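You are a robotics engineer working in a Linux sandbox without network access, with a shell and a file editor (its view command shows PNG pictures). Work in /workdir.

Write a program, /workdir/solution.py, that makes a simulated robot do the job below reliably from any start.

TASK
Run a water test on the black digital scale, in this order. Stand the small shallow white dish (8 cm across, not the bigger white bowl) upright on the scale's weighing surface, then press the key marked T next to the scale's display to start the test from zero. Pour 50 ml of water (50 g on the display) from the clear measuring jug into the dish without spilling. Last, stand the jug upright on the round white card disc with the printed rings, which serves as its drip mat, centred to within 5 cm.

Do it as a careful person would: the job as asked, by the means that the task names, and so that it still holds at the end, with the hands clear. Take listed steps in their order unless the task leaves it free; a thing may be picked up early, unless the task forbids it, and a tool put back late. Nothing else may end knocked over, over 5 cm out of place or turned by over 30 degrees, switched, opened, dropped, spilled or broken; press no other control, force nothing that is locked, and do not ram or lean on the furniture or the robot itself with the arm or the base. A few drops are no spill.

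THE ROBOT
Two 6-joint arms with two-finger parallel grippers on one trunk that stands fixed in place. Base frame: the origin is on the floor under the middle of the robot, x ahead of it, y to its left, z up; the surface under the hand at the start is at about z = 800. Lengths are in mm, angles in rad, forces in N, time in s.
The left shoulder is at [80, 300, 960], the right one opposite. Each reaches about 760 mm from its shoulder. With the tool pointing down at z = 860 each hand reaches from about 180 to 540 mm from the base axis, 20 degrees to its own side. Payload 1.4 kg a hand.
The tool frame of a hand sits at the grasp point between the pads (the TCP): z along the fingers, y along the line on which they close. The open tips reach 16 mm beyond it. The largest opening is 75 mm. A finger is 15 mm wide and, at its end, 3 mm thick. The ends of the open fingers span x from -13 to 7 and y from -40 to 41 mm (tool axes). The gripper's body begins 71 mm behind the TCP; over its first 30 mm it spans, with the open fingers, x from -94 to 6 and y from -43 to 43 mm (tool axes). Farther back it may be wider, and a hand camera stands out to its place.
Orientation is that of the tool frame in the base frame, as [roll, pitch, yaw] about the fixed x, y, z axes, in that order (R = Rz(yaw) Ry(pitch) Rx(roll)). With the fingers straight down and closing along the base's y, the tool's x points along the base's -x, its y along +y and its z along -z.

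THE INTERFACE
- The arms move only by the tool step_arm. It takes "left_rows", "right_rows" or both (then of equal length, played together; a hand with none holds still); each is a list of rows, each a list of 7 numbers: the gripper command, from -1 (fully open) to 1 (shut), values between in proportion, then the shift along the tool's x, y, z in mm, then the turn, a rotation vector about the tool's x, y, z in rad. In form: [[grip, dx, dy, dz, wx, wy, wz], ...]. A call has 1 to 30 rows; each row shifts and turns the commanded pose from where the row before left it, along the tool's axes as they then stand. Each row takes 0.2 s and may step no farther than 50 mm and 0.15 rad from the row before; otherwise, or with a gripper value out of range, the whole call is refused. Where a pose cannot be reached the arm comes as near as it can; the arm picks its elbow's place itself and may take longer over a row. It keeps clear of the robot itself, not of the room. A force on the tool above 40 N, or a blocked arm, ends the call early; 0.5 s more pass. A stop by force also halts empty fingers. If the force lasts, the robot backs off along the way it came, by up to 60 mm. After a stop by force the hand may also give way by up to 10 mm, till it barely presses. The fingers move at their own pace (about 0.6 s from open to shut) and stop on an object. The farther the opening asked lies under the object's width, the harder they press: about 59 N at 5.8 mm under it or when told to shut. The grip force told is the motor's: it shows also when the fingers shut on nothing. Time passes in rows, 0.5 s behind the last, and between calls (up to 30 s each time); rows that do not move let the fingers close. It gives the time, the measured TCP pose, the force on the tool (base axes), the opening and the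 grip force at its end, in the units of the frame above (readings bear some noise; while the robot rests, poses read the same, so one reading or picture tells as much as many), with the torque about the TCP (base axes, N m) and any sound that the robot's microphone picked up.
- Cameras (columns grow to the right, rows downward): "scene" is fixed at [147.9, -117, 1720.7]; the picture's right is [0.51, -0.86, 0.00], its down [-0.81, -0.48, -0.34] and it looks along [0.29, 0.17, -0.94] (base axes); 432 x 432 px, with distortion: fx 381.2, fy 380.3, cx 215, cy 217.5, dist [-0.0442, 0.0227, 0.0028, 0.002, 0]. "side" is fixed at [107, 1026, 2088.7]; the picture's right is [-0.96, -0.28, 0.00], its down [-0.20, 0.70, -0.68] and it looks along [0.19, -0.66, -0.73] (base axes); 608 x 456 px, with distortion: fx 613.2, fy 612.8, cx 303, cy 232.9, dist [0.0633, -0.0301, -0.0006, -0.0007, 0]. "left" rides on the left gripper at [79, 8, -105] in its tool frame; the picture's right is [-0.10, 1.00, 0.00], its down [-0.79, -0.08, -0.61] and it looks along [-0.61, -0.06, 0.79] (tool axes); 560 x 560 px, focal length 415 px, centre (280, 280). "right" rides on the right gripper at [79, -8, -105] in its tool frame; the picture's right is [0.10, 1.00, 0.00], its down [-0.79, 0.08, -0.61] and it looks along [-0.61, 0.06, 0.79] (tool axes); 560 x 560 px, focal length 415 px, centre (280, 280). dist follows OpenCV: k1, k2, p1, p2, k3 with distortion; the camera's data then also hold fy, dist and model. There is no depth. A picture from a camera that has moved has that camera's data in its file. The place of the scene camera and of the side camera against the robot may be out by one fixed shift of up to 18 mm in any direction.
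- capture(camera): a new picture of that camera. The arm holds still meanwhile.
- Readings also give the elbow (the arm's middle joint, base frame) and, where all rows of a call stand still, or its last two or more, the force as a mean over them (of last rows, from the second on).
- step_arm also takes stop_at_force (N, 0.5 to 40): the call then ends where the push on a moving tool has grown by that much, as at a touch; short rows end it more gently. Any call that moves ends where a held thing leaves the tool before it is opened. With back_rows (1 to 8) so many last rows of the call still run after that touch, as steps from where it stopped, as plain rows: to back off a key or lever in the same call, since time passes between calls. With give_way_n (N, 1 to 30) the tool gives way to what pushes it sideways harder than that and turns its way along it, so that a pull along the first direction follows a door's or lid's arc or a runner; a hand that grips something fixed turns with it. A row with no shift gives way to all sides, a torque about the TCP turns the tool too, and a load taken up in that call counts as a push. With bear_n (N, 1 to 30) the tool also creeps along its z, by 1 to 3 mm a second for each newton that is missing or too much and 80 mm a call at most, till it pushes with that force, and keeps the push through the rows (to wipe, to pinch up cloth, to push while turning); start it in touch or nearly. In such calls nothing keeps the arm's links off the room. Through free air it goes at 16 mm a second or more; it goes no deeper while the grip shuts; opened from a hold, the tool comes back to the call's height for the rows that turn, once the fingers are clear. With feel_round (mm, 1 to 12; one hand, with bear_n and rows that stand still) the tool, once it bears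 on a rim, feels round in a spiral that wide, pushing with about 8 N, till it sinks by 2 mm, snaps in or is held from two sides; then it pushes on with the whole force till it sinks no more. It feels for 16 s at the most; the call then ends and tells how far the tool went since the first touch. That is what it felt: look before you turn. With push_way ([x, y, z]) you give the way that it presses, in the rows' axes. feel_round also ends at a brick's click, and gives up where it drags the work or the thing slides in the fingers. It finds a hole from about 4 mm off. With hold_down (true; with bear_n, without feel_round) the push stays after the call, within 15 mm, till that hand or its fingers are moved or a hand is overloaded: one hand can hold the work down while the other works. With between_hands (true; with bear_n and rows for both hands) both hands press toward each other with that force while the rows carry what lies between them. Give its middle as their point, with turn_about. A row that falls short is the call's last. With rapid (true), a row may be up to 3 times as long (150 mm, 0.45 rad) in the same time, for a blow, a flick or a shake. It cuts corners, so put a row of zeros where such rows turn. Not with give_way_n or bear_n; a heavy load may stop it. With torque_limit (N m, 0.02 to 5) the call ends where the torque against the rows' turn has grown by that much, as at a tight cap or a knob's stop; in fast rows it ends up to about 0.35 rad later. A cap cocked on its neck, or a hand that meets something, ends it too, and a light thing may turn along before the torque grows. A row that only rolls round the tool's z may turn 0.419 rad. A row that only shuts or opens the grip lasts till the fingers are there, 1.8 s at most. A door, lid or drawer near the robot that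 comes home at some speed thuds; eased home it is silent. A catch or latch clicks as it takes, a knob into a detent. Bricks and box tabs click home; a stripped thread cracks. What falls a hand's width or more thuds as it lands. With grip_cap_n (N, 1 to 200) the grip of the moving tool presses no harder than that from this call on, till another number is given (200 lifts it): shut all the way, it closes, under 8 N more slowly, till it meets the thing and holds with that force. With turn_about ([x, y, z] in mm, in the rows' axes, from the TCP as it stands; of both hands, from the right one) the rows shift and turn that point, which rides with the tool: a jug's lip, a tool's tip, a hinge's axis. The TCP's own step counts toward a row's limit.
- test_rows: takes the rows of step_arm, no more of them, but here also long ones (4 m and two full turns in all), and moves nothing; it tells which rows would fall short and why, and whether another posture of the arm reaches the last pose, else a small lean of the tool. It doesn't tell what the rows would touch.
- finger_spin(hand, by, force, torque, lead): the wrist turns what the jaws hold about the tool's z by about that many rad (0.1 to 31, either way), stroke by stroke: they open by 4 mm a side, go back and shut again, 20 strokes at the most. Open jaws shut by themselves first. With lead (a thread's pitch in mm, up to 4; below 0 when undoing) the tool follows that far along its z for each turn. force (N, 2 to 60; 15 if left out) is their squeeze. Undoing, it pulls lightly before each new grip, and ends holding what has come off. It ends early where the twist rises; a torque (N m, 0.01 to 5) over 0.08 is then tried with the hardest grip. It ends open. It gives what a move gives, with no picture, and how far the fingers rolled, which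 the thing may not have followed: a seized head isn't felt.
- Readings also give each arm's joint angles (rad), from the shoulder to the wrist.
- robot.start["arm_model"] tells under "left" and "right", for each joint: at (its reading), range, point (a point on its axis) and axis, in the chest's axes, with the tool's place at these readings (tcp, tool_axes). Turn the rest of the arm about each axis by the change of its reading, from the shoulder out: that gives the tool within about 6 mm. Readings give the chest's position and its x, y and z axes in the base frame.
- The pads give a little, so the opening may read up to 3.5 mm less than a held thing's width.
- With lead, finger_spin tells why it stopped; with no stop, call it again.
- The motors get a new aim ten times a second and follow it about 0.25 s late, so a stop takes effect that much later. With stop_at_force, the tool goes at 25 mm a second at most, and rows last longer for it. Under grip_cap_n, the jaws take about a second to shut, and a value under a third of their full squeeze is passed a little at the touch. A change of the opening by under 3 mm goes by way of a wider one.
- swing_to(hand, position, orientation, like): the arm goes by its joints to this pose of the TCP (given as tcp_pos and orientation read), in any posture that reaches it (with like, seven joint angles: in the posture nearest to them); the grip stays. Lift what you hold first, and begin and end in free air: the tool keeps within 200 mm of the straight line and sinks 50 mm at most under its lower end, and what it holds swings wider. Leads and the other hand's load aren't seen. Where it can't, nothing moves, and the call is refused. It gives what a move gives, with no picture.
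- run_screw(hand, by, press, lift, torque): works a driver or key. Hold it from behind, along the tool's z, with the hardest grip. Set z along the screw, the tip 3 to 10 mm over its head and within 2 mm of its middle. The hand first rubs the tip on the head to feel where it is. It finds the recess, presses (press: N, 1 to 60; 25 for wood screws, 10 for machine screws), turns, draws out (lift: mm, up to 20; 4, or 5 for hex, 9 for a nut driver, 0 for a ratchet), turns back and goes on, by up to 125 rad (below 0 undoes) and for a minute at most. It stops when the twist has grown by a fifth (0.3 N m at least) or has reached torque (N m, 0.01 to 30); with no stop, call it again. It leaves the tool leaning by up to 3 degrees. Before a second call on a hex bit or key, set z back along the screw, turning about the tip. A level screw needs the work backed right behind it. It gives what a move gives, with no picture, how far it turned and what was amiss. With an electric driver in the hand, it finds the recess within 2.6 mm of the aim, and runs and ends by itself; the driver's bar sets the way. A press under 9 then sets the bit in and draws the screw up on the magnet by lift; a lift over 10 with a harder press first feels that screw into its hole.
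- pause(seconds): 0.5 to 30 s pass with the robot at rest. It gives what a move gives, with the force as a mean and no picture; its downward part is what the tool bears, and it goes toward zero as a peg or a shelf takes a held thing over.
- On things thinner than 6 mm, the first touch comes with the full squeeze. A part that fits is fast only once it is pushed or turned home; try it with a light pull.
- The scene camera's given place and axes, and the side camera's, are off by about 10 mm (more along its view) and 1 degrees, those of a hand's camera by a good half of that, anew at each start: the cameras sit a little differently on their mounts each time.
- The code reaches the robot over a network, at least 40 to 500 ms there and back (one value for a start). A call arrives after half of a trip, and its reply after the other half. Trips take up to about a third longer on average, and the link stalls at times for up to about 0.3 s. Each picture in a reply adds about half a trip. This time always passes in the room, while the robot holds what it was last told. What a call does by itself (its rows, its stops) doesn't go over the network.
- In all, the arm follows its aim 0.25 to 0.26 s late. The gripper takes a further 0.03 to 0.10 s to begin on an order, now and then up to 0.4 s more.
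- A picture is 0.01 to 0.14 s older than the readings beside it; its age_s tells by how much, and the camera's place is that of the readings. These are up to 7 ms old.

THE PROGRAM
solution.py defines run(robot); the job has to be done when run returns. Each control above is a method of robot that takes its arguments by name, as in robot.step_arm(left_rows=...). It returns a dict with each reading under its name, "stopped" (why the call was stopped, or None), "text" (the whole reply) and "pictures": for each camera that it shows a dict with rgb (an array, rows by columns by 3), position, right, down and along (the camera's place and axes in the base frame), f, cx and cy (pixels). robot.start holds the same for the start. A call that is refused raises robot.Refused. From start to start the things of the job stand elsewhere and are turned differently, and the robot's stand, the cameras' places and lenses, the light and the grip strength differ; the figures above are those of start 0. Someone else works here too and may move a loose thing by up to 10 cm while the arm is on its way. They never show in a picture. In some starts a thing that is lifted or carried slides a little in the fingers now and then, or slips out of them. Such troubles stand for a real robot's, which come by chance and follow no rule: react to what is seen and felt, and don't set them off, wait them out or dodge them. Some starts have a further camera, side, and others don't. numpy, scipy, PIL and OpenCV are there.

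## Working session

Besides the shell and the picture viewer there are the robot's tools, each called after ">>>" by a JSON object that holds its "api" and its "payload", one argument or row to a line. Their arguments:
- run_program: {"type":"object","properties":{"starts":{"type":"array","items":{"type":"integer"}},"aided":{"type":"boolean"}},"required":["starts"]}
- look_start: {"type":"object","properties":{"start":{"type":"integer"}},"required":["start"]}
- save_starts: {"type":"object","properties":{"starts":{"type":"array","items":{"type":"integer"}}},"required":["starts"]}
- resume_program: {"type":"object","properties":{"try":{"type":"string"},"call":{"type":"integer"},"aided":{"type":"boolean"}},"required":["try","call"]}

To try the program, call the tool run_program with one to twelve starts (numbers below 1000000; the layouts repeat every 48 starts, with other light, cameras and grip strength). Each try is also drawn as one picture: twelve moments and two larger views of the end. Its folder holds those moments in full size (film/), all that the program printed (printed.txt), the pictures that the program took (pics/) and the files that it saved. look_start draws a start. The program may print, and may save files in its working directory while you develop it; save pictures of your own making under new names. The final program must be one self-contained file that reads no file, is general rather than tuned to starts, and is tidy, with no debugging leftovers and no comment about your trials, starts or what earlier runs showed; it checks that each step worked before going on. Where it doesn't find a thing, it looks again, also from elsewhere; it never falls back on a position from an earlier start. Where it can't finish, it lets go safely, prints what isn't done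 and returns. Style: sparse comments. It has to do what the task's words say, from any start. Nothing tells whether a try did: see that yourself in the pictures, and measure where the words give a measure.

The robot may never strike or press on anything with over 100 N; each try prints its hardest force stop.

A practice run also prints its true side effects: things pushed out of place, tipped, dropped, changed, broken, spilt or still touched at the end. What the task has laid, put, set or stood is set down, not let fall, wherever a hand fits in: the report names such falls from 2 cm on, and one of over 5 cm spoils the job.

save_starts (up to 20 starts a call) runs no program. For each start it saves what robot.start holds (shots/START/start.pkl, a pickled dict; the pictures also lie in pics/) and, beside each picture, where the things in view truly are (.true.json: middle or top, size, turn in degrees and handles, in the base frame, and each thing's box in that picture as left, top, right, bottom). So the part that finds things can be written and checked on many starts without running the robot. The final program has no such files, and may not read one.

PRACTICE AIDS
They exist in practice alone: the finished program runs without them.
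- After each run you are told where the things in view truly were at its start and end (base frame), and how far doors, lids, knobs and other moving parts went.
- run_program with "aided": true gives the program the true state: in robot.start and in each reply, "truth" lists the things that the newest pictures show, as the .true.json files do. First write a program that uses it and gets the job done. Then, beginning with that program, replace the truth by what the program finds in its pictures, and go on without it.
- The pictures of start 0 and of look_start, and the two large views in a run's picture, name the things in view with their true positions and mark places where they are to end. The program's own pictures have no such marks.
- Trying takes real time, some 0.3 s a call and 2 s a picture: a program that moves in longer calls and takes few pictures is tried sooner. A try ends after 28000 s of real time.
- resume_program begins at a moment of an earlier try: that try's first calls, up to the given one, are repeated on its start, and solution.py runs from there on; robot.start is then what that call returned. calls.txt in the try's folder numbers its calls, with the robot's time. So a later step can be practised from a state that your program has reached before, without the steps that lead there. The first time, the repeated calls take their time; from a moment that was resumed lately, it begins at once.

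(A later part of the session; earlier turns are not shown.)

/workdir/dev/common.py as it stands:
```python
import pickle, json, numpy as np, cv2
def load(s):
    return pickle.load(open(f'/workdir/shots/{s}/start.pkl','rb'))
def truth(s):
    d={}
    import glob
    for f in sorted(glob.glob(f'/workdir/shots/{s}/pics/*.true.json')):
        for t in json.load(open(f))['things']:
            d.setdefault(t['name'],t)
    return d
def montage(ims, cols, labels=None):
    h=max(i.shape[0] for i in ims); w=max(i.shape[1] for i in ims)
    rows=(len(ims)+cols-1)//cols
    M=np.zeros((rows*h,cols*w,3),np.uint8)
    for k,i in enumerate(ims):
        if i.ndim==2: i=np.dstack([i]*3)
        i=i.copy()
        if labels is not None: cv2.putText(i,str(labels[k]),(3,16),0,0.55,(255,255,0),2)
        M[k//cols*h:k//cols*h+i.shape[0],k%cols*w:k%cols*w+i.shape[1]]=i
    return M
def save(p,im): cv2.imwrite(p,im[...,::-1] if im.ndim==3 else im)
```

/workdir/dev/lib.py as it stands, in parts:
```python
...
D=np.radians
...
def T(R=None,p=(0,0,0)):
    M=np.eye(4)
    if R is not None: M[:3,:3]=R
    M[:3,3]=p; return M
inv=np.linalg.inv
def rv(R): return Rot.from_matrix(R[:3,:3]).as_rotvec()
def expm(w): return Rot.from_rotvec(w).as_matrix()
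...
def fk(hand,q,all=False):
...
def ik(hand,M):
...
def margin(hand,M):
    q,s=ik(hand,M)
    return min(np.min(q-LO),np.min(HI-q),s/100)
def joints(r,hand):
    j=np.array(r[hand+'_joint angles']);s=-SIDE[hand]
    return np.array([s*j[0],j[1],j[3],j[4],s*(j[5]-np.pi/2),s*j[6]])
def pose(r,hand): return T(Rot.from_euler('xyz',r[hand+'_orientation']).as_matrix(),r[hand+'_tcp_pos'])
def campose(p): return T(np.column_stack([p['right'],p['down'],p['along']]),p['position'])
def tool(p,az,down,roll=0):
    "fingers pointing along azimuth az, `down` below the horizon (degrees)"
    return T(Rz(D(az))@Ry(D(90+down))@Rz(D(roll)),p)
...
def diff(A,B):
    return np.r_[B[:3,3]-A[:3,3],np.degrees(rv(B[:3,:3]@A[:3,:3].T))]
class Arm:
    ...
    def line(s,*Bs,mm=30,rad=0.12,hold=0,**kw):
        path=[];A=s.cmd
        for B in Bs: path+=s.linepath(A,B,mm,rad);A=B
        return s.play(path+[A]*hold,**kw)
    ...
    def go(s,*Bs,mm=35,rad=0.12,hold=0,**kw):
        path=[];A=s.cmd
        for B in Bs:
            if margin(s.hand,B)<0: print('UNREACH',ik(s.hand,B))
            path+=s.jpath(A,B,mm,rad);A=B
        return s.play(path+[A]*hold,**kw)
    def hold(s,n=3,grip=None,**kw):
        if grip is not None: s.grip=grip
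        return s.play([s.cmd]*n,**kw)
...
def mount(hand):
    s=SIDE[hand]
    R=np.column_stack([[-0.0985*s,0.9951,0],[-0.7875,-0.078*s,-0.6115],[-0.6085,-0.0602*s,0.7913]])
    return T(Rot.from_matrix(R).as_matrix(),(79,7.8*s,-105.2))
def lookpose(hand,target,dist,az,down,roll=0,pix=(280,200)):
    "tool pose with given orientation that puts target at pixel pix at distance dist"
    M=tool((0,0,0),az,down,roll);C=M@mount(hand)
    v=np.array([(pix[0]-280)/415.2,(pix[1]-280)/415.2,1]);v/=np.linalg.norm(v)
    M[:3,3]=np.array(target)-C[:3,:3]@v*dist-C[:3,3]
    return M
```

View /workdir/dev/m.png

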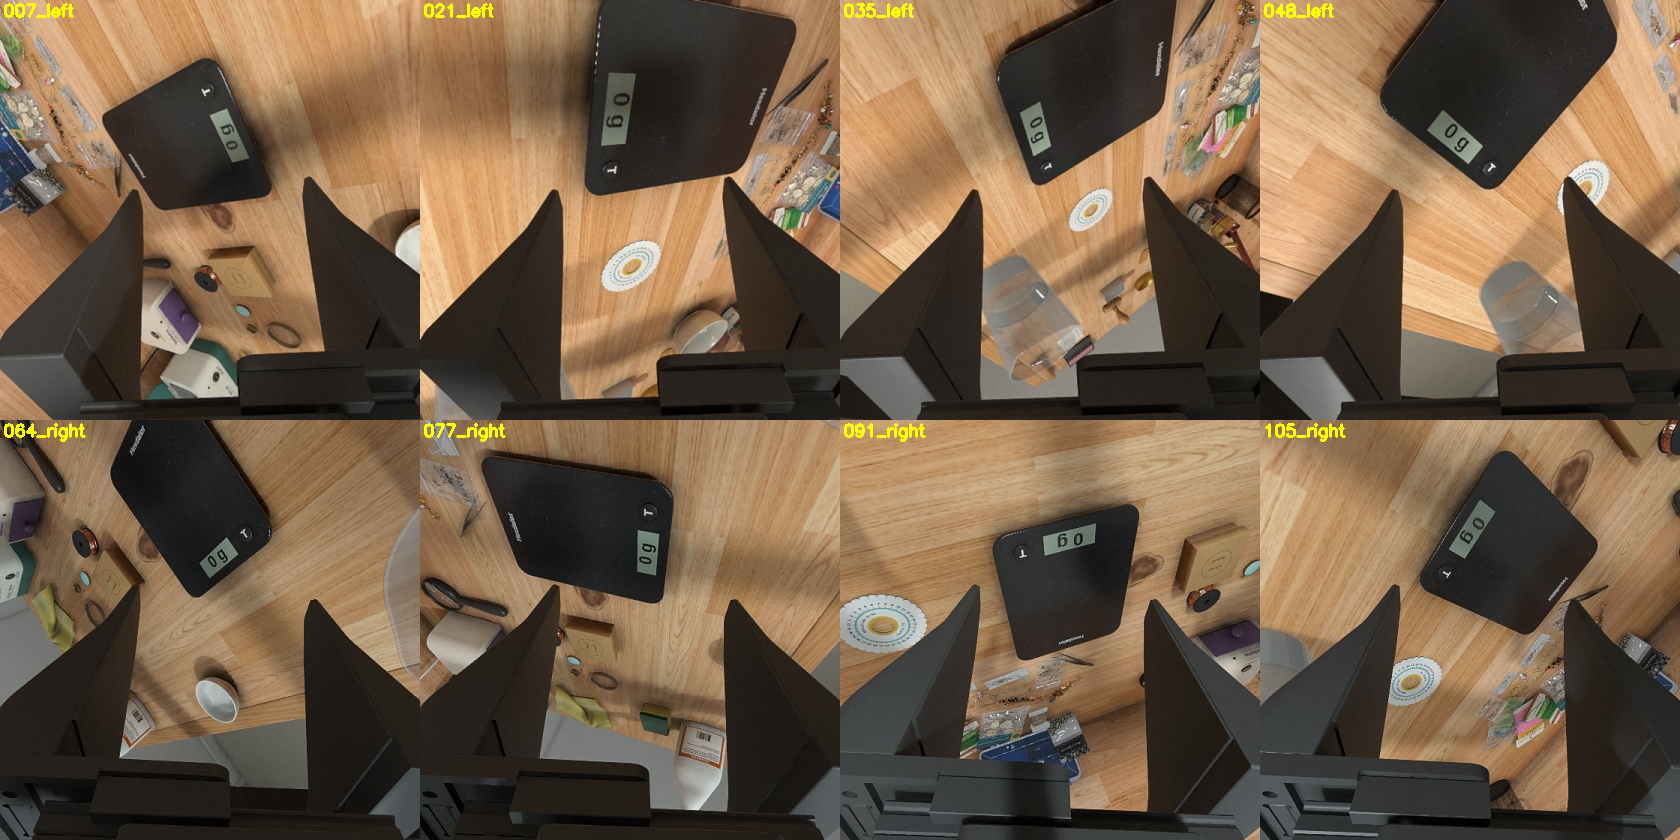

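```bash
cd /workdir/dev; cat > sfm.py <<'E'
from lib import *
from common import save,montage
import glob,sys
from scipy.optimize import least_squares
from scipy.sparse import lil_matrix
def Kof(p): return np.array([[p['f'],0,p['cx']],[0,p.get('fy',p['f']),p['cy']],[0,0,1]])
def proj(C,K,P):
    c=(np.asarray(P,float)-C[:3,3])@C[:3,:3]; return c[...,:2]/c[...,2:]*[K[0,0],K[1,1]]+K[:2,2]
def back(C,K,uv,z):
    uv=np.asarray(uv,float);d=np.concatenate([(uv-K[:2,2])/[K[0,0],K[1,1]],np.ones(uv.shape[:-1]+(1,))],-1)@C[:3,:3].T
    return C[:3,3]+d*((z-C[2,3])/d[...,2:])
def ortho(im,C,K,x0,x1,y0,y1,z,res):
    X,Y=np.meshgrid(np.arange(x0,x1,res),np.arange(y0,y1,res),indexing='ij')
    P=np.dstack([X,Y,np.full(X.shape,z)]);uv=proj(C,K,P).astype(np.float32)
    uv[((P-C[:3,3])@C[:3,2])<20]=-1
    return cv2.remap(im,uv[...,0],uv[...,1],cv2.INTER_CUBIC),uv
def gripmask(hand):
    m=np.ones((560,560),np.uint8)
    for poly in ([(0,420),(170,200),(205,200),(205,560),(0,560)],[(560,400),(420,200),(370,200),(370,560),(560,560)],[(0,420),(560,420),(560,560),(0,560)]):
        cv2.fillPoly(m,[np.array(poly)],0)
    return m
def run(d):
    fs=sorted(glob.glob(d+'/[lr][0-9]*.pkl'));V=[]
    sift=cv2.SIFT_create(3000,contrastThreshold=0.008)
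    for f in fs:
        r=pickle.load(open(f,'rb'));h=list(r['pictures'])[0];p=r['pictures'][h];C=campose(p);K=Kof(p)
        g=p['rgb'].astype(np.float32);wood=(g[...,0]>g[...,2]*1.25)&(g[...,0]>70)&(gripmask(h)>0)
        o,uv=ortho(p['rgb'],C,K,250,850,-350,400,800,0.8);m,_=ortho(wood.astype(np.uint8)*255,C,K,250,850,-350,400,800,0.8)
        m=cv2.erode((m>128).astype(np.uint8),np.ones((13,13)))
        l=np.log(o.astype(np.float32).mean(2)+5);l=l-cv2.GaussianBlur(l,(0,0),10);l=np.clip(128+l*900,0,255).astype(np.uint8)
        kp,de=sift.detectAndCompute(l,m)
        xy=np.array([[250+k.pt[1]*.8,-350+k.pt[0]*.8,800] for k in kp])
        V.append(dict(f=f,h=h,r=r,p=p,C=C,K=K,xy=xy[:,:2],uv=proj(C,K,xy),de=de))
    bf=cv2.BFMatcher();pairs=[]
    for i in range(len(V)):
        for j in range(i):
            a,b=V[i],V[j]
            ms=[m for m,n in bf.knnMatch(a['de'],b['de'],k=2) if m.distance<0.8*n.distance and np.linalg.norm(a['xy'][m.queryIdx]-b['xy'][m.trainIdx])<80]
            if len(ms)<20: continue
            ia=np.array([m.queryIdx for m in ms]);ib=np.array([m.trainIdx for m in ms])
            H,inl=cv2.findHomography(a['xy'][ia],b['xy'][ib],cv2.RANSAC,1.2)
            k=np.flatnonzero(inl)
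            if len(k)>=18:
                k=np.random.permutation(k)[:25];pairs.append((i,j,a['uv'][ia[k]],b['uv'][ib[k]]))
    print(len(pairs),'pairs',np.bincount([p[0] for p in pairs]+[p[1] for p in pairs]))
    I=np.concatenate([[p[0]]*len(p[2]) for p in pairs]);J=np.concatenate([[p[1]]*len(p[2]) for p in pairs]);A=np.vstack([p[2] for p in pairs]);B=np.vstack([p[3] for p in pairs])
    C0=np.array([v['C'] for v in V]);K=V[0]['K']
    def poses(x):
        x=x.reshape(-1,6);return Rot.from_rotvec(x[:,3:]/300).as_matrix()@C0[:,:3,:3],C0[:,:3,3]+x[:,:3]
    def res(x):
        R,t=poses(x);out=[]
        for i,j,a,b in((I,J,A,B),(J,I,B,A)):
            d=np.einsum('nij,nj->ni',R[i],np.c_[(a-280)/K[0,0],np.ones(len(a))]);P=t[i]+d*((800-t[i,2])/d[:,2])[:,None]
            c=np.einsum('nji,nj->ni',R[j],P-t[j]);out.append((c[:,:2]/c[:,2:]*K[0,0]+280-b).ravel())
        return np.concatenate(out+[x*0.01])
    x=np.zeros(6*len(V));n=len(I);S=lil_matrix((4*n+len(x),len(x)),dtype=int)
    for k in range(6):
        for off in(0,2*n):
            for e in(0,1):
                S[off+2*np.arange(n)+e,6*I+k]=1;S[off+2*np.arange(n)+e,6*J+k]=1
    S[4*n+np.arange(len(x)),np.arange(len(x))]=1
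    from scipy.optimize._numdiff import approx_derivative,group_columns
    S=S.tocsr();G=group_columns(S)
    for it in range(12):
        r=res(x);w=1/np.sqrt(1+(r/(1.0 if it>3 else 10))**2);w[4*n:]=1
        Jm=approx_derivative(res,x,sparsity=(S,G)).multiply(w[:,None]).tocsr()
        x=x-np.linalg.solve((Jm.T@Jm).toarray(),Jm.T@(r*w))
    print('med res',np.median(np.abs(res(x)[:4*n])))
    R,t=poses(x)
    for v,a,b in zip(V,R,t): v['Ct']=T(a,b);del v['de']
    pickle.dump(V,open(d+'/sfm.pkl','wb'))
if __name__=='__main__': run(sys.argv[1])
E
time python3 sfm.py ../runs/005_start0 & python3 sfm.py ../runs/005_start3; wait
python3 -c "
from sfm import *
V=pickle.load(open('../runs/005_start0/sfm.pkl','rb'))
O=[]
for v in V:
    o,_=ortho(v['p']['rgb'],v['Ct'],v['K'],510,770,-70,150,818,0.25);m,_=ortho(gripmask(v['h']),v['Ct'],v['K'],510,770,-70,150,818,0.25)
    o=o.astype(np.float16);o[m==0]=np.nan;O.append(o)
save('m.png',np.nan_to_num(np.nanmedian(np.array(O[::2]),0)).astype(np.uint8)[::-1,::-1])
"
```

```text
746 pairs [43 43 32 29 31 34 36 34 34 31 38 35 28 31 32 35 34 32 34 33 33 34 40 39 39 24 27 24 25 24 25 24 28 37 43 41 32 37 40 36 36 41 42 42]
med res 0.17040101786558637
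903 pairs [43 43 40 42 43 43 37 28 38 40 39 41 41 43 41 43 40 42 43 43 43 43 42 43 42 41 39 40 40 42 38 37 42 42 43 43 43 43 43 38 38 42 43 43]
med res 0.19577554522942364
real	0m58.007s
user	0m54.750s
sys	0m1.831s
```

View /workdir/dev/m.png

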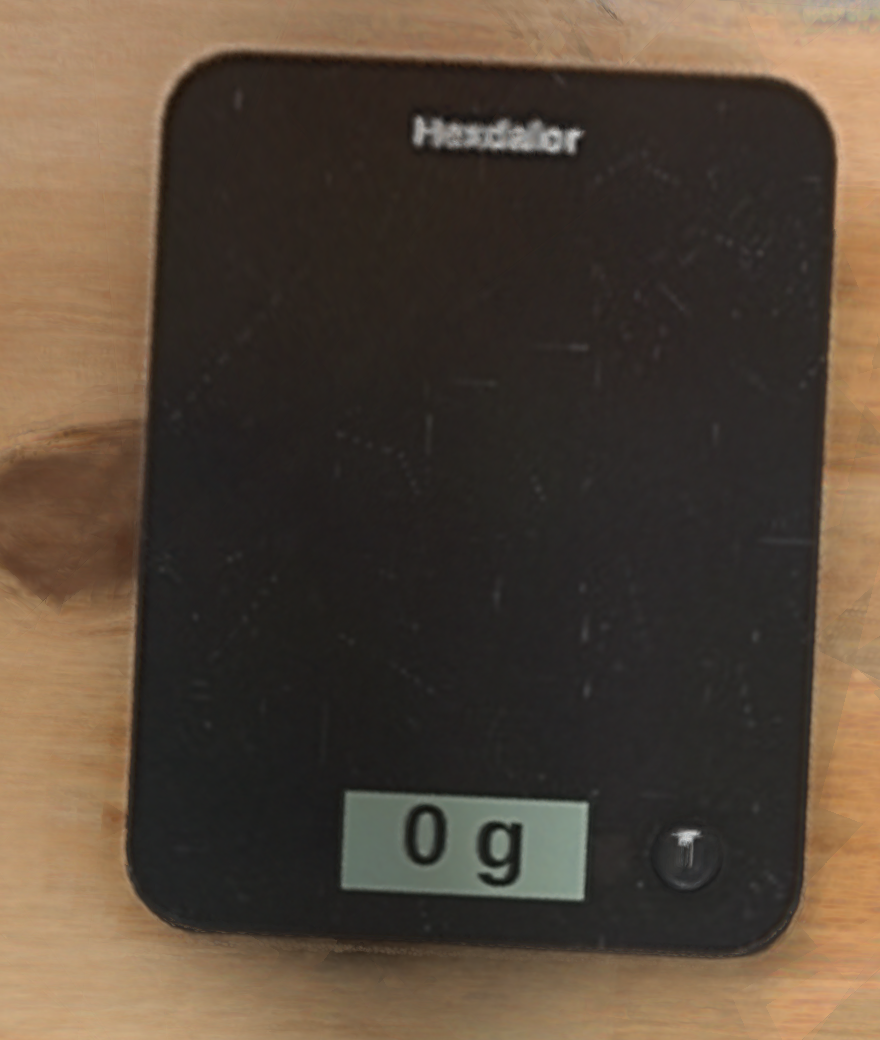

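```bash
cd /workdir/dev; cat > anchor.py <<'E'
from sfm import *
def med(V,x0,x1,y0,y1,z,res):
    O=[]
    for v in V:
        o,_=ortho(v['p']['rgb'],v['Ct'],v['K'],x0,x1,y0,y1,z,res);m,_=ortho(gripmask(v['h']),v['Ct'],v['K'],x0,x1,y0,y1,z,res)
        o=o.astype(np.float32);o[m==0]=np.nan;O.append(o)
    return np.nan_to_num(np.nanmedian(np.array(O),0))
import warnings;warnings.simplefilter('ignore')
for d,key,disc in(('../runs/005_start0',(554,-15),(618,-185)),('../runs/005_start3',(504,-15),(496,-250))):
    V=pickle.load(open(d+'/sfm.pkl','rb'))
    for it in range(2):
        x0,y0=key[0]-50,key[1]-60
        o=med(V[::2],x0,x0+280,y0,y0+230,818,.5)
        lcd=((o[...,1]>o[...,0])&(o[...,1]>90)).astype(np.uint8);c=max(cv2.findContours(lcd,0,1)[0],key=cv2.contourArea);r1=cv2.minAreaRect(c)
        c=max(cv2.findContours(cv2.morphologyEx((o.max(2)<70).astype(np.uint8),cv2.MORPH_OPEN,np.ones((5,5))),0,1)[0],key=cv2.contourArea);r2=cv2.minAreaRect(c)
        lc=np.array([x0+r1[0][1]*.5,y0+r1[0][0]*.5]);sc=np.array([x0+r2[0][1]*.5,y0+r2[0][0]*.5])
        o=med(V,disc[0]-80,disc[0]+80,disc[1]-80,disc[1]+80,802,.5)
        c=max(cv2.findContours(((o[...,2]>o[...,0]*.88)&(o[...,2]>120)).astype(np.uint8),0,1)[0],key=cv2.contourArea);(u,w),rad=cv2.minEnclosingCircle(c)
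        dc=np.array([disc[0]-80+w*.5,disc[1]-80+u*.5])
        print('lcd',lc,np.array(r1[1])/2,r1[2],'scale',sc,np.array(r2[1])/2,r2[2],'disc',dc,rad)
        if it: break
        a=np.array([complex(*sc),complex(*dc)]);b=np.array([complex(key[0]+86,key[1]+55),complex(*disc)])
        k=(b[1]-b[0])/(a[1]-a[0]);t=b[0]-k*a[0];print(abs(k),np.degrees(np.angle(k)))
        for v in V:
            C=v['Ct'];z=k*complex(*C[:2,3])+t;v['Ct']=T(Rz(np.angle(k))@C[:3,:3],(z.real,z.imag,800+(C[2,3]-800)*abs(k)))
    pickle.dump(V,open(d+'/sfm2.pkl','wb'))
    for v in V[::2]:
        M=pose(v['r'],v['h']);Mt=v['Ct']@inv(v['C'])@M
        E=inv(M)@Mt
        print(v['h'][0],np.degrees(joints(v['r'],v['h'])).round(0),'base',diff(M,Mt).round(1),'tool',E[:3,3].round(1),np.degrees(rv(E)).round(1))
E
python3 anchor.py
```

```text
lcd [558.34   33.572] [60.769 24.607] 2.4895529747009277 scale [642.752  29.785] [169.578 221.971] 2.6506898403167725 disc [ 611.221 -195.165] 93.40188598632812
0.9952636235087555 2.3946178189680265
lcd [555.75  40.25] [24.5 60.5] 90.0 scale [640.101  39.83 ] [168.281 220.439] 0.25129565596580505 disc [ 617.948 -184.67 ] 92.79911041259766Traceback (most recent call last):
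  File "/workdir/dev/anchor.py", line 28, in <module>
    M=pose(v['r'],v['h']);Mt=v['Ct']@inv(v['C'])@M
  File "/workdir/dev/lib.py", line 43, in pose
    def pose(r,hand): return T(Rot.from_euler('xyz',r[hand+'_orientation']).as_matrix(),r[hand+'_tcp_pos'])
                                                    ~^^^^^^^^^^^^^^^^^^^^^
KeyError: 'left_orientation'
```

```bash
cd /workdir/dev; python3 - <<'E'
import re
s=open('anchor.py').read()
s=s.replace("M=pose(v['r'],v['h']);","M=v['C']@inv(mount(v['h']));").replace("joints(v['r'],v['h'])","ik(v['h'],M)[0]")
open('anchor.py','w').write(s)
import pickle;r=pickle.load(open('../runs/005_start0/l00.pkl','rb'));print(r.keys(),r['text'])
E
python3 anchor.py
```

```text
dict_keys(['stopped', 'text', 'taken', 'truth', 'pictures']) taken
lcd [558.34   33.572] [60.769 24.607] 2.4895529747009277 scale [642.752  29.785] [169.578 221.971] 2.6506898403167725 disc [ 611.221 -195.165] 93.40188598632812
0.9952636235087555 2.3946178189680265
lcd [555.75  40.25] [24.5 60.5] 90.0 scale [640.101  39.83 ] [168.281 220.439] 0.25129565596580505 disc [ 617.948 -184.67 ] 92.79911041259766
l [-35.  16.  85.  50.  -5. -95.] base [ 5.4 -2.5  3.1 -0.8 -0.4  3.4] tool [-0.4 -6.7  0.2] [ 0.6 -1.2 -3.2]
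l [-25.  23.  95.  29.   4. -82.] base [ 4.1 -4.6  3.2 -0.7  0.1  3.2] tool [ 1.5 -6.7  0.5] [ 0.3 -1.2 -3.1]
l [-21.  33.  77.  44.  13. -68.] base [ 3.3 -6.1  2.  -0.1  0.4  3.2] tool [ 1.9 -6.8  1.5] [-0.2 -1.3 -3. ]
l [-40.  42.  58.  59. -19.  43.] base [-5.8  3.4 -1.3 -1.  -1.4  3.4] tool [ 4.5 -5.  -1.5] [-1.4  0.4 -3.5]
l [-26.  38.  60.  60.   5.  61.] base [-6.   3.3 -1.6  0.1 -0.   3.4] tool [ 3.5 -6.  -1.2] [-0.9  1.1 -3.1]
l [-40.  15.  89.  45. -19.  73.] base [-5.3  5.6 -0.4 -1.4 -1.1  3. ] tool [ 3.9 -5.9 -3. ] [-1.   0.9 -3.2]
l [-24.  12.  94.  41.   4.  79.] base [-4.4  5.4 -1.9 -0.7  0.2  3.3] tool [ 4.2 -5.5 -2. ] [-0.6  1.1 -3.1]
l [-35.  17. 108.  15.  -9.  90.] base [-2.6  9.2 -1.3 -1.5 -0.1  3.3] tool [ 6.6 -6.5 -2.7] [-0.4  1.2 -3.4]
l [-25.  43.  55.  62.  11.  95.] base [-3.   6.5 -1.9  0.5  0.2  3.3] tool [ 4.  -6.1 -0.9] [-0.   1.5 -3. ]
l [-26.  31.  66.  59.   4. 106.] base [-1.3  9.  -1.4 -0.1 -0.   3.6] tool [ 5.7 -7.  -1.4] [ 0.1  1.4 -3.3]
l [-28.  24.  84.  42.   2. 111.] base [-0.8  9.5 -0.9 -0.6  0.   3.5] tool [ 5.6 -7.5 -2. ] [ 0.1  1.3 -3.3]
r [  17.   25.   71.   56.  -19. -100.] base [ 3.4  6.8  4.6  0.8 -1.2  1. ] tool [-4.4 -7.7  0.2] [ 1.2 -0.6 -1.1]
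r [  24.   11.   90.   43.   -8. -100.] base [ 1.3 10.9  3.9  0.4 -1.   1.5] tool [-8.  -8.3  1.3] [ 1.  -0.7 -1.4]
r [ 32.  19.  74.  58.   4. -75.] base [ 4.2  9.9  1.2  0.5 -0.3  1.5] tool [-8.4 -6.3  2.8] [ 0.4 -1.1 -1.1]
r [ 33.  23.  68.  63.   6. -61.] base [ 5.2  9.1 -0.1  0.5 -0.1  1.5] tool [-8.6 -4.8  3.8] [-0.1 -1.1 -1.1]
r [ 28.  37.  46.  74.  -4. -56.] base [ 6.8  6.8  0.3  0.8 -0.5  1.3] tool [-7.  -5.7  3.4] [ 0.  -1.2 -1.1]
r [ 38.  46.  35.  80.  10. -12.] base [ 8.5  0.1 -2.4  0.7  0.4  1.1] tool [-4.5 -5.3  5.3] [-1.  -0.5 -0.7]
r [31. 44. 35. 83. -2.  9.] base [ 6.1 -1.3 -3.1  0.9 -0.1  1.3] tool [-4.1 -3.8  4.3] [-1.1 -0.3 -1.1]
r [27. 39. 46. 76. -9. 41.] base [ 2.3 -4.  -4.6  0.9 -0.4  1.3] tool [-2.5 -4.8  3.6] [-1.2  0.2 -1.1]
r [36. 43. 39. 77.  5. 77.] base [-1.  -6.4 -5.   0.9  0.2  1.2] tool [-2.9 -6.8  3.5] [-0.7  1.1 -0.8]
r [ 21.   8. 103.  33. -20.  81.] base [-3.1 -5.2 -4.5  0.6 -1.2  1.3] tool [-2.7 -7.  -0.6] [-1.   0.7 -1.4]
r [34. 31. 59. 65. -0. 93.] base [-3.5 -4.7 -5.2  0.7 -0.1  1.3] tool [-2.3 -7.1  2.4] [-0.4  1.1 -1. ]
lcd [498.595  42.952] [25.36  62.282] 86.98721313476562 scale [585.312  48.007] [224.716 172.473] 86.6580581665039 disc [ 506.338 -254.201] 94.27027893066406
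0.975981033331281 -3.3143139497092933
lcd [504.75  39.75] [60.5 24.5] -0.0 scale [589.75  40.  ] [168.  218.5] 0.0 disc [ 495.955 -249.866] 92.06505584716797
l [-34.  16.  85.  50.  -5. -95.] base [-2.8 11.6 -4.9  3.3  0.8 -4.7] tool [-8.8  9.4  0.7] [-2.1  0.1  5.4]
l [-25.  23.  95.  29.   4. -82.] base [-2.7  9.8 -5.3  3.1  0.5 -4.7] tool [-6.6  9.4  0.3] [-2.1  0.7  5.2]
l [-21.  33.  78.  43.  13. -68.] base [-0.8  9.4 -3.9  2.3  0.2 -4.7] tool [-6.1  8.2 -0.2] [-1.8  1.   4.8]
l [-40.  42.  57.  60. -18.  43.] base [ 7.  -1.3  1.7  3.7  1.8 -4.5] tool [-2.6  6.6  1.7] [1.4 1.5 5.7]
l [-26.  37.  60.  60.   5.  61.] base [ 5.5 -3.2  2.6  2.5  0.5 -4.8] tool [-3.7  5.8  0.1] [1.8 1.  5. ]
l [-40.  15.  89.  46. -19.  73.] base [ 2.9 -6.4  0.4  4.2  1.2 -4.5] tool [-5.4  4.3  1.6] [1.7 0.4 6. ]
l [-23.  11.  95.  41.   5.  79.] base [ 2.6 -5.4  1.7  3.1  0.3 -4.5] tool [-4.7  3.9  1.4] [1.9 0.2 5.1]
l [-35.  17. 108.  15.  -9.  90.] base [ 1.8 -4.5 -0.6  4.3  0.4 -4. ] tool [-3.1  2.7  2.7] [ 1.9 -0.1  5.5]
l [-25.  43.  54.  62.  10.  95.] base [ 1.4 -6.5  1.6  2.   0.2 -4.8] tool [-4.8  4.8  0.9] [ 1.9 -0.2  4.8]
l [-26.  31.  66.  60.   4. 106.] base [ 0.5 -5.6 -0.4  2.4  0.6 -4.6] tool [-3.9  3.7  1.9] [ 1.8 -0.7  4.8]
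l [-28.  24.  84.  42.   2. 111.] base [-1.1 -6.1 -0.6  2.9  0.4 -4.5] tool [-4.9  3.4  1.7] [ 1.7 -0.9  5. ]
r [  17.   26.   71.   57.  -19. -101.] base [-2.  11.6 -9.2 -0.3  1.4 -3.4] tool [-8.6  1.3 12.1] [-0.6  1.3  3.3]
r [  24.   11.   91.   43.   -7. -100.] base [ -2.1  13.5 -10.8   0.2   0.9  -3. ] tool [-12.1   1.4  12.5] [-0.6  1.2  2.8]
r [ 32.  18.  75.  57.   5. -74.] base [  2.1  13.5 -10.1   0.1   0.2  -3.1] tool [-11.6   0.3  12.3] [0.  1.4 2.7]
r [ 34.  23.  67.  63.   6. -60.] base [  4.5  14.  -10.3  -0.   -0.   -3. ] tool [-12.1   0.2  13.2] [0.4 1.3 2.6]
r [ 28.  36.  47.  74.  -4. -56.] base [ 5.3 14.  -8.9 -0.5  0.3 -3.1] tool [-11.4  -0.7  13.1] [0.5 1.4 2.8]
r [ 38.  46.  34.  80.  10. -12.] base [14.8  6.6 -8.6 -0.3 -0.5 -3.3] tool [-11.5  -4.   13.8] [1.5 0.6 2.9]
r [31. 43. 36. 83. -2.  9.] base [ 15.8   4.  -10.3  -0.8  -0.1  -3.2] tool [-12.3  -3.2  14.5] [1.7 0.  2.8]
r [27. 39. 46. 76. -9. 41.] base [ 15.6  -2.8 -13.1  -1.1   0.4  -3.3] tool [-13.6  -4.2  14.8] [ 1.6 -0.9  2.9]
r [36. 43. 40. 77.  5. 77.] base [ 14.7 -11.7 -13.2  -0.8  -0.3  -3.5] tool [-16.5  -3.6  15.6] [ 0.9 -1.8  3. ]
r [ 21.   8. 103.  33. -20.  81.] base [ 14.   -8.4 -16.3  -0.3   1.4  -3.4] tool [-18.1  -4.4  13.7] [ 0.6 -1.8  3.1]
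r [34. 31. 60. 64.  0. 93.] base [ 11.9 -12.7 -15.5  -0.7   0.1  -3.5] tool [-17.3  -3.   15.3] [ 0.4 -2.   2.9]
```

```bash
cd /workdir/dev; cat > fit1.py <<'E'
from sfm import *
def grav(hand,q):
    F=fk(hand,q,True);ax=[2,1,1,1,0,2]
    ms=[(1,(0,0,130),1.3),(2,(-40,0,130),0.9),(3,(0,0,50),0.4),(4,(0,0,20),0.35),(5,(10,0,70),0.7)]
    tq=np.zeros(6)
    for l,c,m in ms:
        P=(F[l]@np.r_[c,1])[:3]
        for j in range(l+1): tq[j]+=np.cross((P-F[j][:3,3])/1000,[0,0,-9.81*m])@F[j][:3,ax[j]]
    return tq
for d in('../runs/005_start0','../runs/005_start3'):
    V=pickle.load(open(d+'/sfm2.pkl','rb'))
    for v in V: v['q']=ik(v['h'],v['C']@inv(mount(v['h'])))[0];v['g']=grav(v['h'],v['q'])
    for mode in range(4):
        def res(x,show=False):
            out=[]
            G=T(Rz(x[-1]/300),(x[-3],x[-2],0))
            for v in V:
                y=x[:24] if v['h']=='left' else x[24:48]
                q=v['q']+D(y[:6])+(mode>=1)*D(y[12:18])*v['g']+(mode>=2)*D(y[18:24])*np.tanh(v['g']/0.1)
                C=fk(v['h'],q)@mount(v['h'])@T(expm(D(y[9:12])),y[6:9])
                Ct=v['Ct'].copy();Ct[:3,3]=(Ct[:3,3]-[600,0,800])*(1+x[-4]/300)+[600,0,800]
                Ct=T(None,(600,0,0))@G@T(None,(-600,0,0))@Ct
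                e=diff(C,Ct);out.append(e*[1,1,1,5,5,5])
            if show: return np.array(out)/[1,1,1,5,5,5]
            return np.r_[np.concatenate(out),x*np.r_[([.3]*6+[.15]*3+[1]*3+[1]*6+[1]*6)*2,[.5]*4]]
        if mode==3: break
        x=least_squares(res,np.zeros(52)).x
        print(mode,'rms',res(x,True).std(0),x[-4:]);print(x[:24].round(2));print(x[24:48].round(2))
E
python3 fit1.py
```

```text
0 rms [0.386 0.903 0.563 0.053 0.062 0.13 ] [-0.83   3.05   2.248  3.659]
[-0.14  0.01 -0.02 -0.39 -1.67 -3.78 -4.39 -2.54 -0.81  0.01  0.03 -0.14 -0.    0.    0.   -0.   -0.   -0.   -0.   -0.    0.    0.   -0.    0.  ]
[-0.37  0.44 -0.1  -0.89 -1.52 -2.1  -6.27  1.97  4.47  0.08 -0.13  0.03  0.   -0.    0.   -0.   -0.   -0.    0.    0.    0.   -0.    0.    0.  ]
1 rms [0.379 0.885 0.498 0.055 0.051 0.125] [-0.144  2.517  1.905  3.442]
[-0.19 -0.4   0.12 -0.48 -1.68 -3.78 -4.46 -2.61 -1.17  0.    0.03 -0.14  0.    0.03 -0.01  0.21 -0.05  0.41  0.   -0.    0.   -0.   -0.   -0.  ]
[-0.34  0.33  2.24 -1.26 -1.5  -2.04 -6.28  2.25  3.54  0.1  -0.12  0.05  0.   -0.01 -0.39  0.39  0.54 -0.36  0.   -0.    0.   -0.    0.   -0.  ]
2 rms [0.377 0.881 0.495 0.054 0.051 0.121] [-0.104  2.513  1.945  3.431]
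[-0.18 -0.37  0.12 -0.43 -1.68 -3.77 -4.48 -2.61 -1.19 -0.    0.03 -0.14  0.    0.03 -0.01  0.21  0.19 -0.    0.   -0.03  0.01 -0.04 -0.05  0.12]
[-0.33  0.26  1.96 -1.17 -1.49 -2.03 -6.28  2.21  3.54  0.13 -0.12  0.05 -0.   -0.01 -0.36  0.42 -0.13 -0.01 -0.    0.02  0.18 -0.1   0.16 -0.11]
0 rms [0.584 0.845 0.629 0.084 0.055 0.136] [ 0.949 -2.709  5.285  3.309]
[ 0.42  0.45 -0.39  1.97  0.06  4.78  4.11  6.35 -0.15  0.12 -0.08  0.24  0.    0.   -0.   -0.   -0.    0.   -0.   -0.   -0.    0.    0.    0.  ]
[ 0.82  0.36  0.15  0.04  1.7   2.66 -3.1   3.82 15.77 -0.26 -0.26  0.26  0.   -0.   -0.   -0.    0.    0.    0.   -0.   -0.   -0.   -0.   -0.  ]
1 rms [0.556 0.843 0.611 0.081 0.053 0.135] [ 1.308 -2.889  4.618  2.98 ]
[ 0.36  0.25 -1.53  1.89  0.06  4.79  4.09  6.23 -0.27  0.14 -0.08  0.24  0.    0.02  0.2   0.22  0.22  0.29 -0.   -0.    0.    0.    0.   -0.  ]
[ 0.79  0.52  2.28 -0.16  1.72  2.69 -3.09  4.22 15.03 -0.29 -0.25  0.27  0.   -0.03 -0.35  0.06 -0.14 -0.43 -0.    0.   -0.   -0.    0.    0.  ]
2 rms [0.555 0.841 0.612 0.078 0.052 0.133] [ 1.344 -2.894  4.642  2.969]
[ 0.36  0.22 -1.42  1.75  0.06  4.8   4.07  6.22 -0.29  0.14 -0.08  0.25  0.    0.02  0.2   0.22  0.23 -0.    0.    0.02 -0.13  0.16 -0.    0.09]
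[ 0.79  0.44  2.03 -0.16  1.73  2.7  -3.1   4.2  15.02 -0.28 -0.25  0.27  0.   -0.03 -0.33  0.06 -0.54 -0.02 -0.    0.04  0.18 -0.01  0.1  -0.13]
```

```bash
cd /workdir/dev; cat >> lib.py <<'E'
CAL0={'left':[-0.14,0.01,-0.02,-0.39,-1.67,-3.78,-4.39,-2.54,-0.81,0.01,0.03,-0.14],'right':[-0.37,0.44,-0.1,-0.89,-1.52,-2.1,-6.27,1.97,4.47,0.08,-0.13,0.03]}
class CArm(Arm):
    "all poses are true poses"
    def __init__(s,robot,hand,cal,grip=-1):
        s.off=D(np.array(cal[:6]));s.mnt=mount(hand)@T(expm(D(cal[9:12])),cal[6:9])
        Arm.__init__(s,robot,hand,grip);s.cmd=s.at
    @property
    def at(s): return fk(s.hand,ik(s.hand,pose(s.r,s.hand))[0]+s.off)
    def raw(s,M): return fk(s.hand,ik(s.hand,M)[0]-s.off)
    def cam(s,p): return fk(s.hand,ik(s.hand,campose(p)@inv(mount(s.hand)))[0]+s.off)@s.mnt
    def play(s,path,**kw):
        for i in range(0,len(path),30):
            rows=[]
            for M in path[i:i+30]:
                if margin(s.hand,s.raw(M))<0.002: print('UNREACH',ik(s.hand,M))
                d=inv(s.raw(s.cmd))@s.raw(M);rows.append([s.grip,*map(float,d[:3,3]),*map(float,rv(d))]);s.cmd=M
            s.r=s.robot.step_arm(**{s.hand+'_rows':rows},**kw)
            if 'out of reach' in s.r['text']: print([l for l in s.r['text'].split('\n') if 'reach' in l])
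            if s.r['stopped']:
                print('STOP',s.r['stopped']);s.cmd=s.at;break
        return s.r
    def report(s,tag=''):
        print(tag,'t',s.r['clock'],'at',s.at[:3,3].round(1),'err',diff(s.cmd,s.at).round(1),'F',s.r[s.hand+'_force'],'gap',s.r[s.hand+'_finger_gap'],s.r[s.hand+'_grasp_force'])
    def snap(s,name):
        r=s.robot.capture(camera=s.hand);p=r['pictures'][s.hand];p['C']=s.cam(p);pickle.dump(r,open(f'{name}.pkl','wb'));return r
def tolog():
    import sys;sys.stdout=open('log.txt','w',buffering=1)
E
cat > ../solution.py <<'E'
import sys,os; sys.path.insert(0,'/workdir/dev')
from lib import *
def plan():
    rng=np.random.default_rng(1);out={'left':[],'right':[]}
    for hand,tg,ds,zmin in(('right',(445,-235,880),(260,330),1010),('left',(378,207,815),(140,220),880)):
        while len(out[hand])<10:
            M=lookpose(hand,tg,rng.uniform(*ds),rng.uniform(-90,90),rng.uniform(20,130),rng.uniform(-110,110),(280,150))
            C=M@mount(hand);q=ik(hand,M)[0]
            if margin(hand,M)>0.1 and M[2,3]>zmin and C[2,3]>zmin+10 and M[1,3]<300 and q[1]>-0.4: out[hand].append(M)
        out[hand].sort(key=lambda M:ik(hand,M)[0][5])
    return out
def run(robot):
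    tolog()
    L,R=CArm(robot,'left',CAL0['left']),CArm(robot,'right',CAL0['right'])
    P=plan()
    R.line(T(None,(0,-40,35))@R.cmd);R.report()
    R.go(tool((480,-380,1050),-10,55,0));R.report()
    L.line(T(None,(0,0,60))@L.cmd);L.report()
    for k,M in enumerate(P['right']):
        R.go(M);R.report(k);R.snap(f'r{k:02d}')
    R.go(tool((400,-450,1050),-10,55,0));R.report()
    for k,M in enumerate(P['left']):
        L.go(M);L.report(k);L.snap(f'l{k:02d}')
    L.go(tool((400,200,1000),-30,60,0))
    for k,M in enumerate([tool((380,30,900),-55,45,0),tool((480,30,920),-50,45,40),tool((540,20,900),-45,30,60)]):
        print(margin('left',M))
        L.go(M);L.report(k);L.snap(f'j{k:02d}')
    for k,g in enumerate([-0.3,0.4,1]):
        L.hold(4,g);L.report();L.snap(f'gl{k}')
        R.hold(4,g);R.report();R.snap(f'gr{k}')
E
cd ..; python3 -c "
import solution
from lib import *
P=solution.plan()
for h in P:
  for M in P[h]: print(h,M[:3,3].round(),np.degrees(ik(h,M)[0]).round(),(M@mount(h))[:3,2].round(2))
"
```

```text
left [353. 184. 902.] [-27.   6. 116.  48. -23. -70.] [ 0.68  0.58 -0.46]
left [394. 259. 888.] [ 11.  36.  91.  69.  29. -41.] [ 0.26 -0.03 -0.96]
left [387. 223. 910.] [ -4.  24.  93.  65.   8. -38.] [ 0.5   0.17 -0.85]
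left [392. 222. 887.] [ -6.  26.  95.  59.  11. -20.] [ 0.6  -0.06 -0.8 ]
left [388. 203. 882.] [-16.  24.  97.  55.  -0.  -5.] [ 0.64 -0.19 -0.74]
left [361. 234. 887.] [ -3.   1. 127.  29.  23.  18.] [ 0.73 -0.57 -0.38]
left [393. 194. 893.] [-21.  34.  81.  71.  -1.  20.] [ 0.34 -0.4  -0.85]
left [375. 204. 882.] [-19.  14. 111.  47.   9.  57.] [ 0.15 -0.75 -0.65]
left [387. 176. 901.] [-32.  34.  83.  78.  -9.  71.] [-0.31 -0.35 -0.89]
left [362. 200. 889.] [-26.   7. 119.  46.  -0.  87.] [-0.19 -0.58 -0.79]
right [ 401. -251. 1014.] [ 18.  -1. 101.  61.   4. -85.] [ 0.09  0.61 -0.79]
right [ 429. -252. 1026.] [ 14.  19.  72.  82.   0. -77.] [ 0.02  0.62 -0.78]
right [ 321. -234. 1037.] [ 41. -21. 122.  54.  33. -58.] [ 0.48  0.46 -0.74]
right [ 372. -239. 1037.] [10.  5. 86. 72.  2. 15.] [ 0.82  0.02 -0.57]
right [ 354. -263. 1019.] [ -2.  -9. 106.  57. -12.  16.] [ 0.89  0.03 -0.46]
right [ 343. -198. 1027.] [25. -5. 99. 66. 20. 44.] [ 0.87 -0.28 -0.41]
right [ 379. -213. 1063.] [ 9.  7. 78. 81.  2. 63.] [ 0.58 -0.45 -0.67]
right [ 356. -200. 1039.] [ 17.  -7. 100.  66.  11.  72.] [ 0.66 -0.53 -0.53]
right [ 361. -225. 1016.] [  6. -18. 118.  50.   0.  84.] [ 0.56 -0.55 -0.62]
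right [ 366. -221. 1050.] [  6. -11. 103.  64.  -2.  88.] [ 0.45 -0.54 -0.71]
```

>>> {"api": "run_program", "payload": {
  "starts": [0],
  "aided": true
}}

```text
start 0: the program ran to its end; ended at 73 s after 63 calls; force stops 0; side effects: none; picture: runs/006_start0/film.png
truly, at the start (base frame, mm): dip dish middle [378.0, 207.0, 815.0], turned 29.0 degrees; kitchen scale pan top [658.0, 40.0, 818.0], turned -90.0 degrees; kitchen scale tare button middle [554.0, -15.0, 819.0], slid to -0.0 (shut 0.0, open 2.0); measuring jug middle [438.0, -217.0, 872.0], turned -68.0 degrees; braiding disc middle [618.0, -185.0, 801.0], turned 141.0 degrees; spray bottle middle [405.0, 525.0, 935.0], turned -180.0 degrees; gift box lid middle [645.0, 255.0, 824.0], turned -86.0 degrees; gift box middle [645.0, 255.0, 815.0], turned -86.0 degrees; sponge middle [515.0, 525.0, 816.0]; spray bottle trigger middle [442.0, 525.0, 1025.0], turned to -0.0 degrees (shut 0.0, open 20.0); silver bangle middle [645.0, 430.0, 804.0], turned -90.0 degrees; steel bench block middle [645.0, -570.0, 810.0], turned -85.0 degrees; eye pin middle [793.0, -204.0, 801.0], turned -87.0 degrees; bead bowl middle [795.0, -410.0, 826.0], turned -90.0 degrees; resin pendant middle [713.0, 373.0, 803.0], turned -30.0 degrees; eye pin bag middle [818.0, -208.0, 801.0], turned -90.0 degrees
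truly, at the end (base frame, mm): dip dish middle [378.0, 207.0, 815.0], turned 29.0 degrees; kitchen scale pan top [658.0, 40.0, 818.0], turned -90.0 degrees; kitchen scale tare button middle [554.0, -15.0, 819.0], slid to -0.0 (shut 0.0, open 2.0); measuring jug middle [438.0, -217.0, 872.0], turned -68.0 degrees; braiding disc middle [618.0, -185.0, 801.0], turned 141.0 degrees; kitchen scale middle [640.0, 40.0, 809.0], turned -90.0 degrees; gift box lid middle [645.0, 255.0, 824.0], turned -86.0 degrees; gift box middle [645.0, 255.0, 815.0], turned -86.0 degrees; crimp tube packet middle [803.0, -68.0, 804.0], turned -90.0 degrees; tweezers middle [812.0, 57.0, 803.0], turned -90.0 degrees; head pin bag middle [831.0, 5.0, 803.0], turned -90.0 degrees; tweezer leg middle [823.0, 59.0, 803.0], turned to -0.0 degrees (shut 0.0, open 8.0); crimp bead packet middle [795.0, -146.0, 802.0], turned -90.0 degrees; copper wire reel middle [740.0, 285.0, 810.0], turned -90.0 degrees; toggle bar middle [831.0, -151.0, 802.0], turned -90.0 degrees; steel bench block middle [645.0, -570.0, 810.0], turned -85.0 degrees
truly, parts that move: kitchen scale tare button slides from 0 (shut) to 2 (open) mm: -0 at the start, -0 to -0 on the way, -0 at the end; spray bottle trigger turns from 0 (shut) to 20 (open) degrees: -0 at the start, -0 to -0 on the way, -0 at the end; tweezer leg turns from 0 (shut) to 8 (open) degrees: -0 at the start, -0 to -0 on the way, -0 at the end
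```

```bash
cd /workdir/dev; cat > pm.py <<'E'
import sys,glob,os
from common import *
cols=int(sys.argv[1]);size=int(sys.argv[2]);fs=sys.argv[3:]
ims=[]
for f in fs:
    im=list(pickle.load(open(f,'rb'))['pictures'].values())[0]['rgb'];k=size/max(im.shape[:2])
    ims.append(cv2.resize(im,None,fx=k,fy=k,interpolation=cv2.INTER_AREA if k<1 else cv2.INTER_CUBIC))
save('/workdir/dev/m.png',montage(ims,cols,[os.path.basename(f)[:-4] for f in fs]))
E
d=../runs/006_start0; tail -9 $d/log.txt; python3 pm.py 4 420 $d/r0[0-3].pkl $d/r0[58].pkl $d/j0[12].pkl $d/l0[0159].pkl
```

```text
1 t 59.1 at [476.7  28.3 923.4] err [-3.3 -1.7  3.4 -0.4 -0.   0.1] F [-5.6, 3.4, -0.6] gap 74.9 0.0
0.8847445048346383
2 t 60.9 at [539.1  19.  907.8] err [-0.9 -1.   7.8 -0.2 -0.3  0.1] F [0.7, 0.5, 0.5] gap 74.9 0.1
 t 62.8 at [539.3  19.5 907.5] err [-0.7 -0.5  7.5 -0.2 -0.3  0.2] F [-0.1, -1.5, 1.4] gap 49.0 0.1
 t 64.9 at [ 399.5 -448.8 1049.5] err [-0.5  1.2 -0.5  0.   0.2 -0. ] F [-1.2, 0.5, 0.0] gap 49.0 0.1
 t 66.8 at [539.6  19.8 907.3] err [-0.4 -0.2  7.3 -0.2 -0.3  0.2] F [0.1, -1.1, 0.9] gap 23.0 0.0
 t 68.8 at [ 399.5 -448.9 1049.5] err [-0.5  1.1 -0.5  0.   0.2 -0. ] F [-0.9, 0.0, -0.5] gap 23.0 0.0
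 t 70.7 at [539.2  19.9 906.4] err [-0.8 -0.1  6.4 -0.2 -0.3  0.3] F [-1.7, 0.4, 1.4] gap 0.0 45.0
 t 73.1 at [ 399.5 -449.  1049.6] err [-0.5  1.  -0.4  0.   0.2 -0. ] F [-0.6, 1.5, -1.3] gap 0.0 45.0
```

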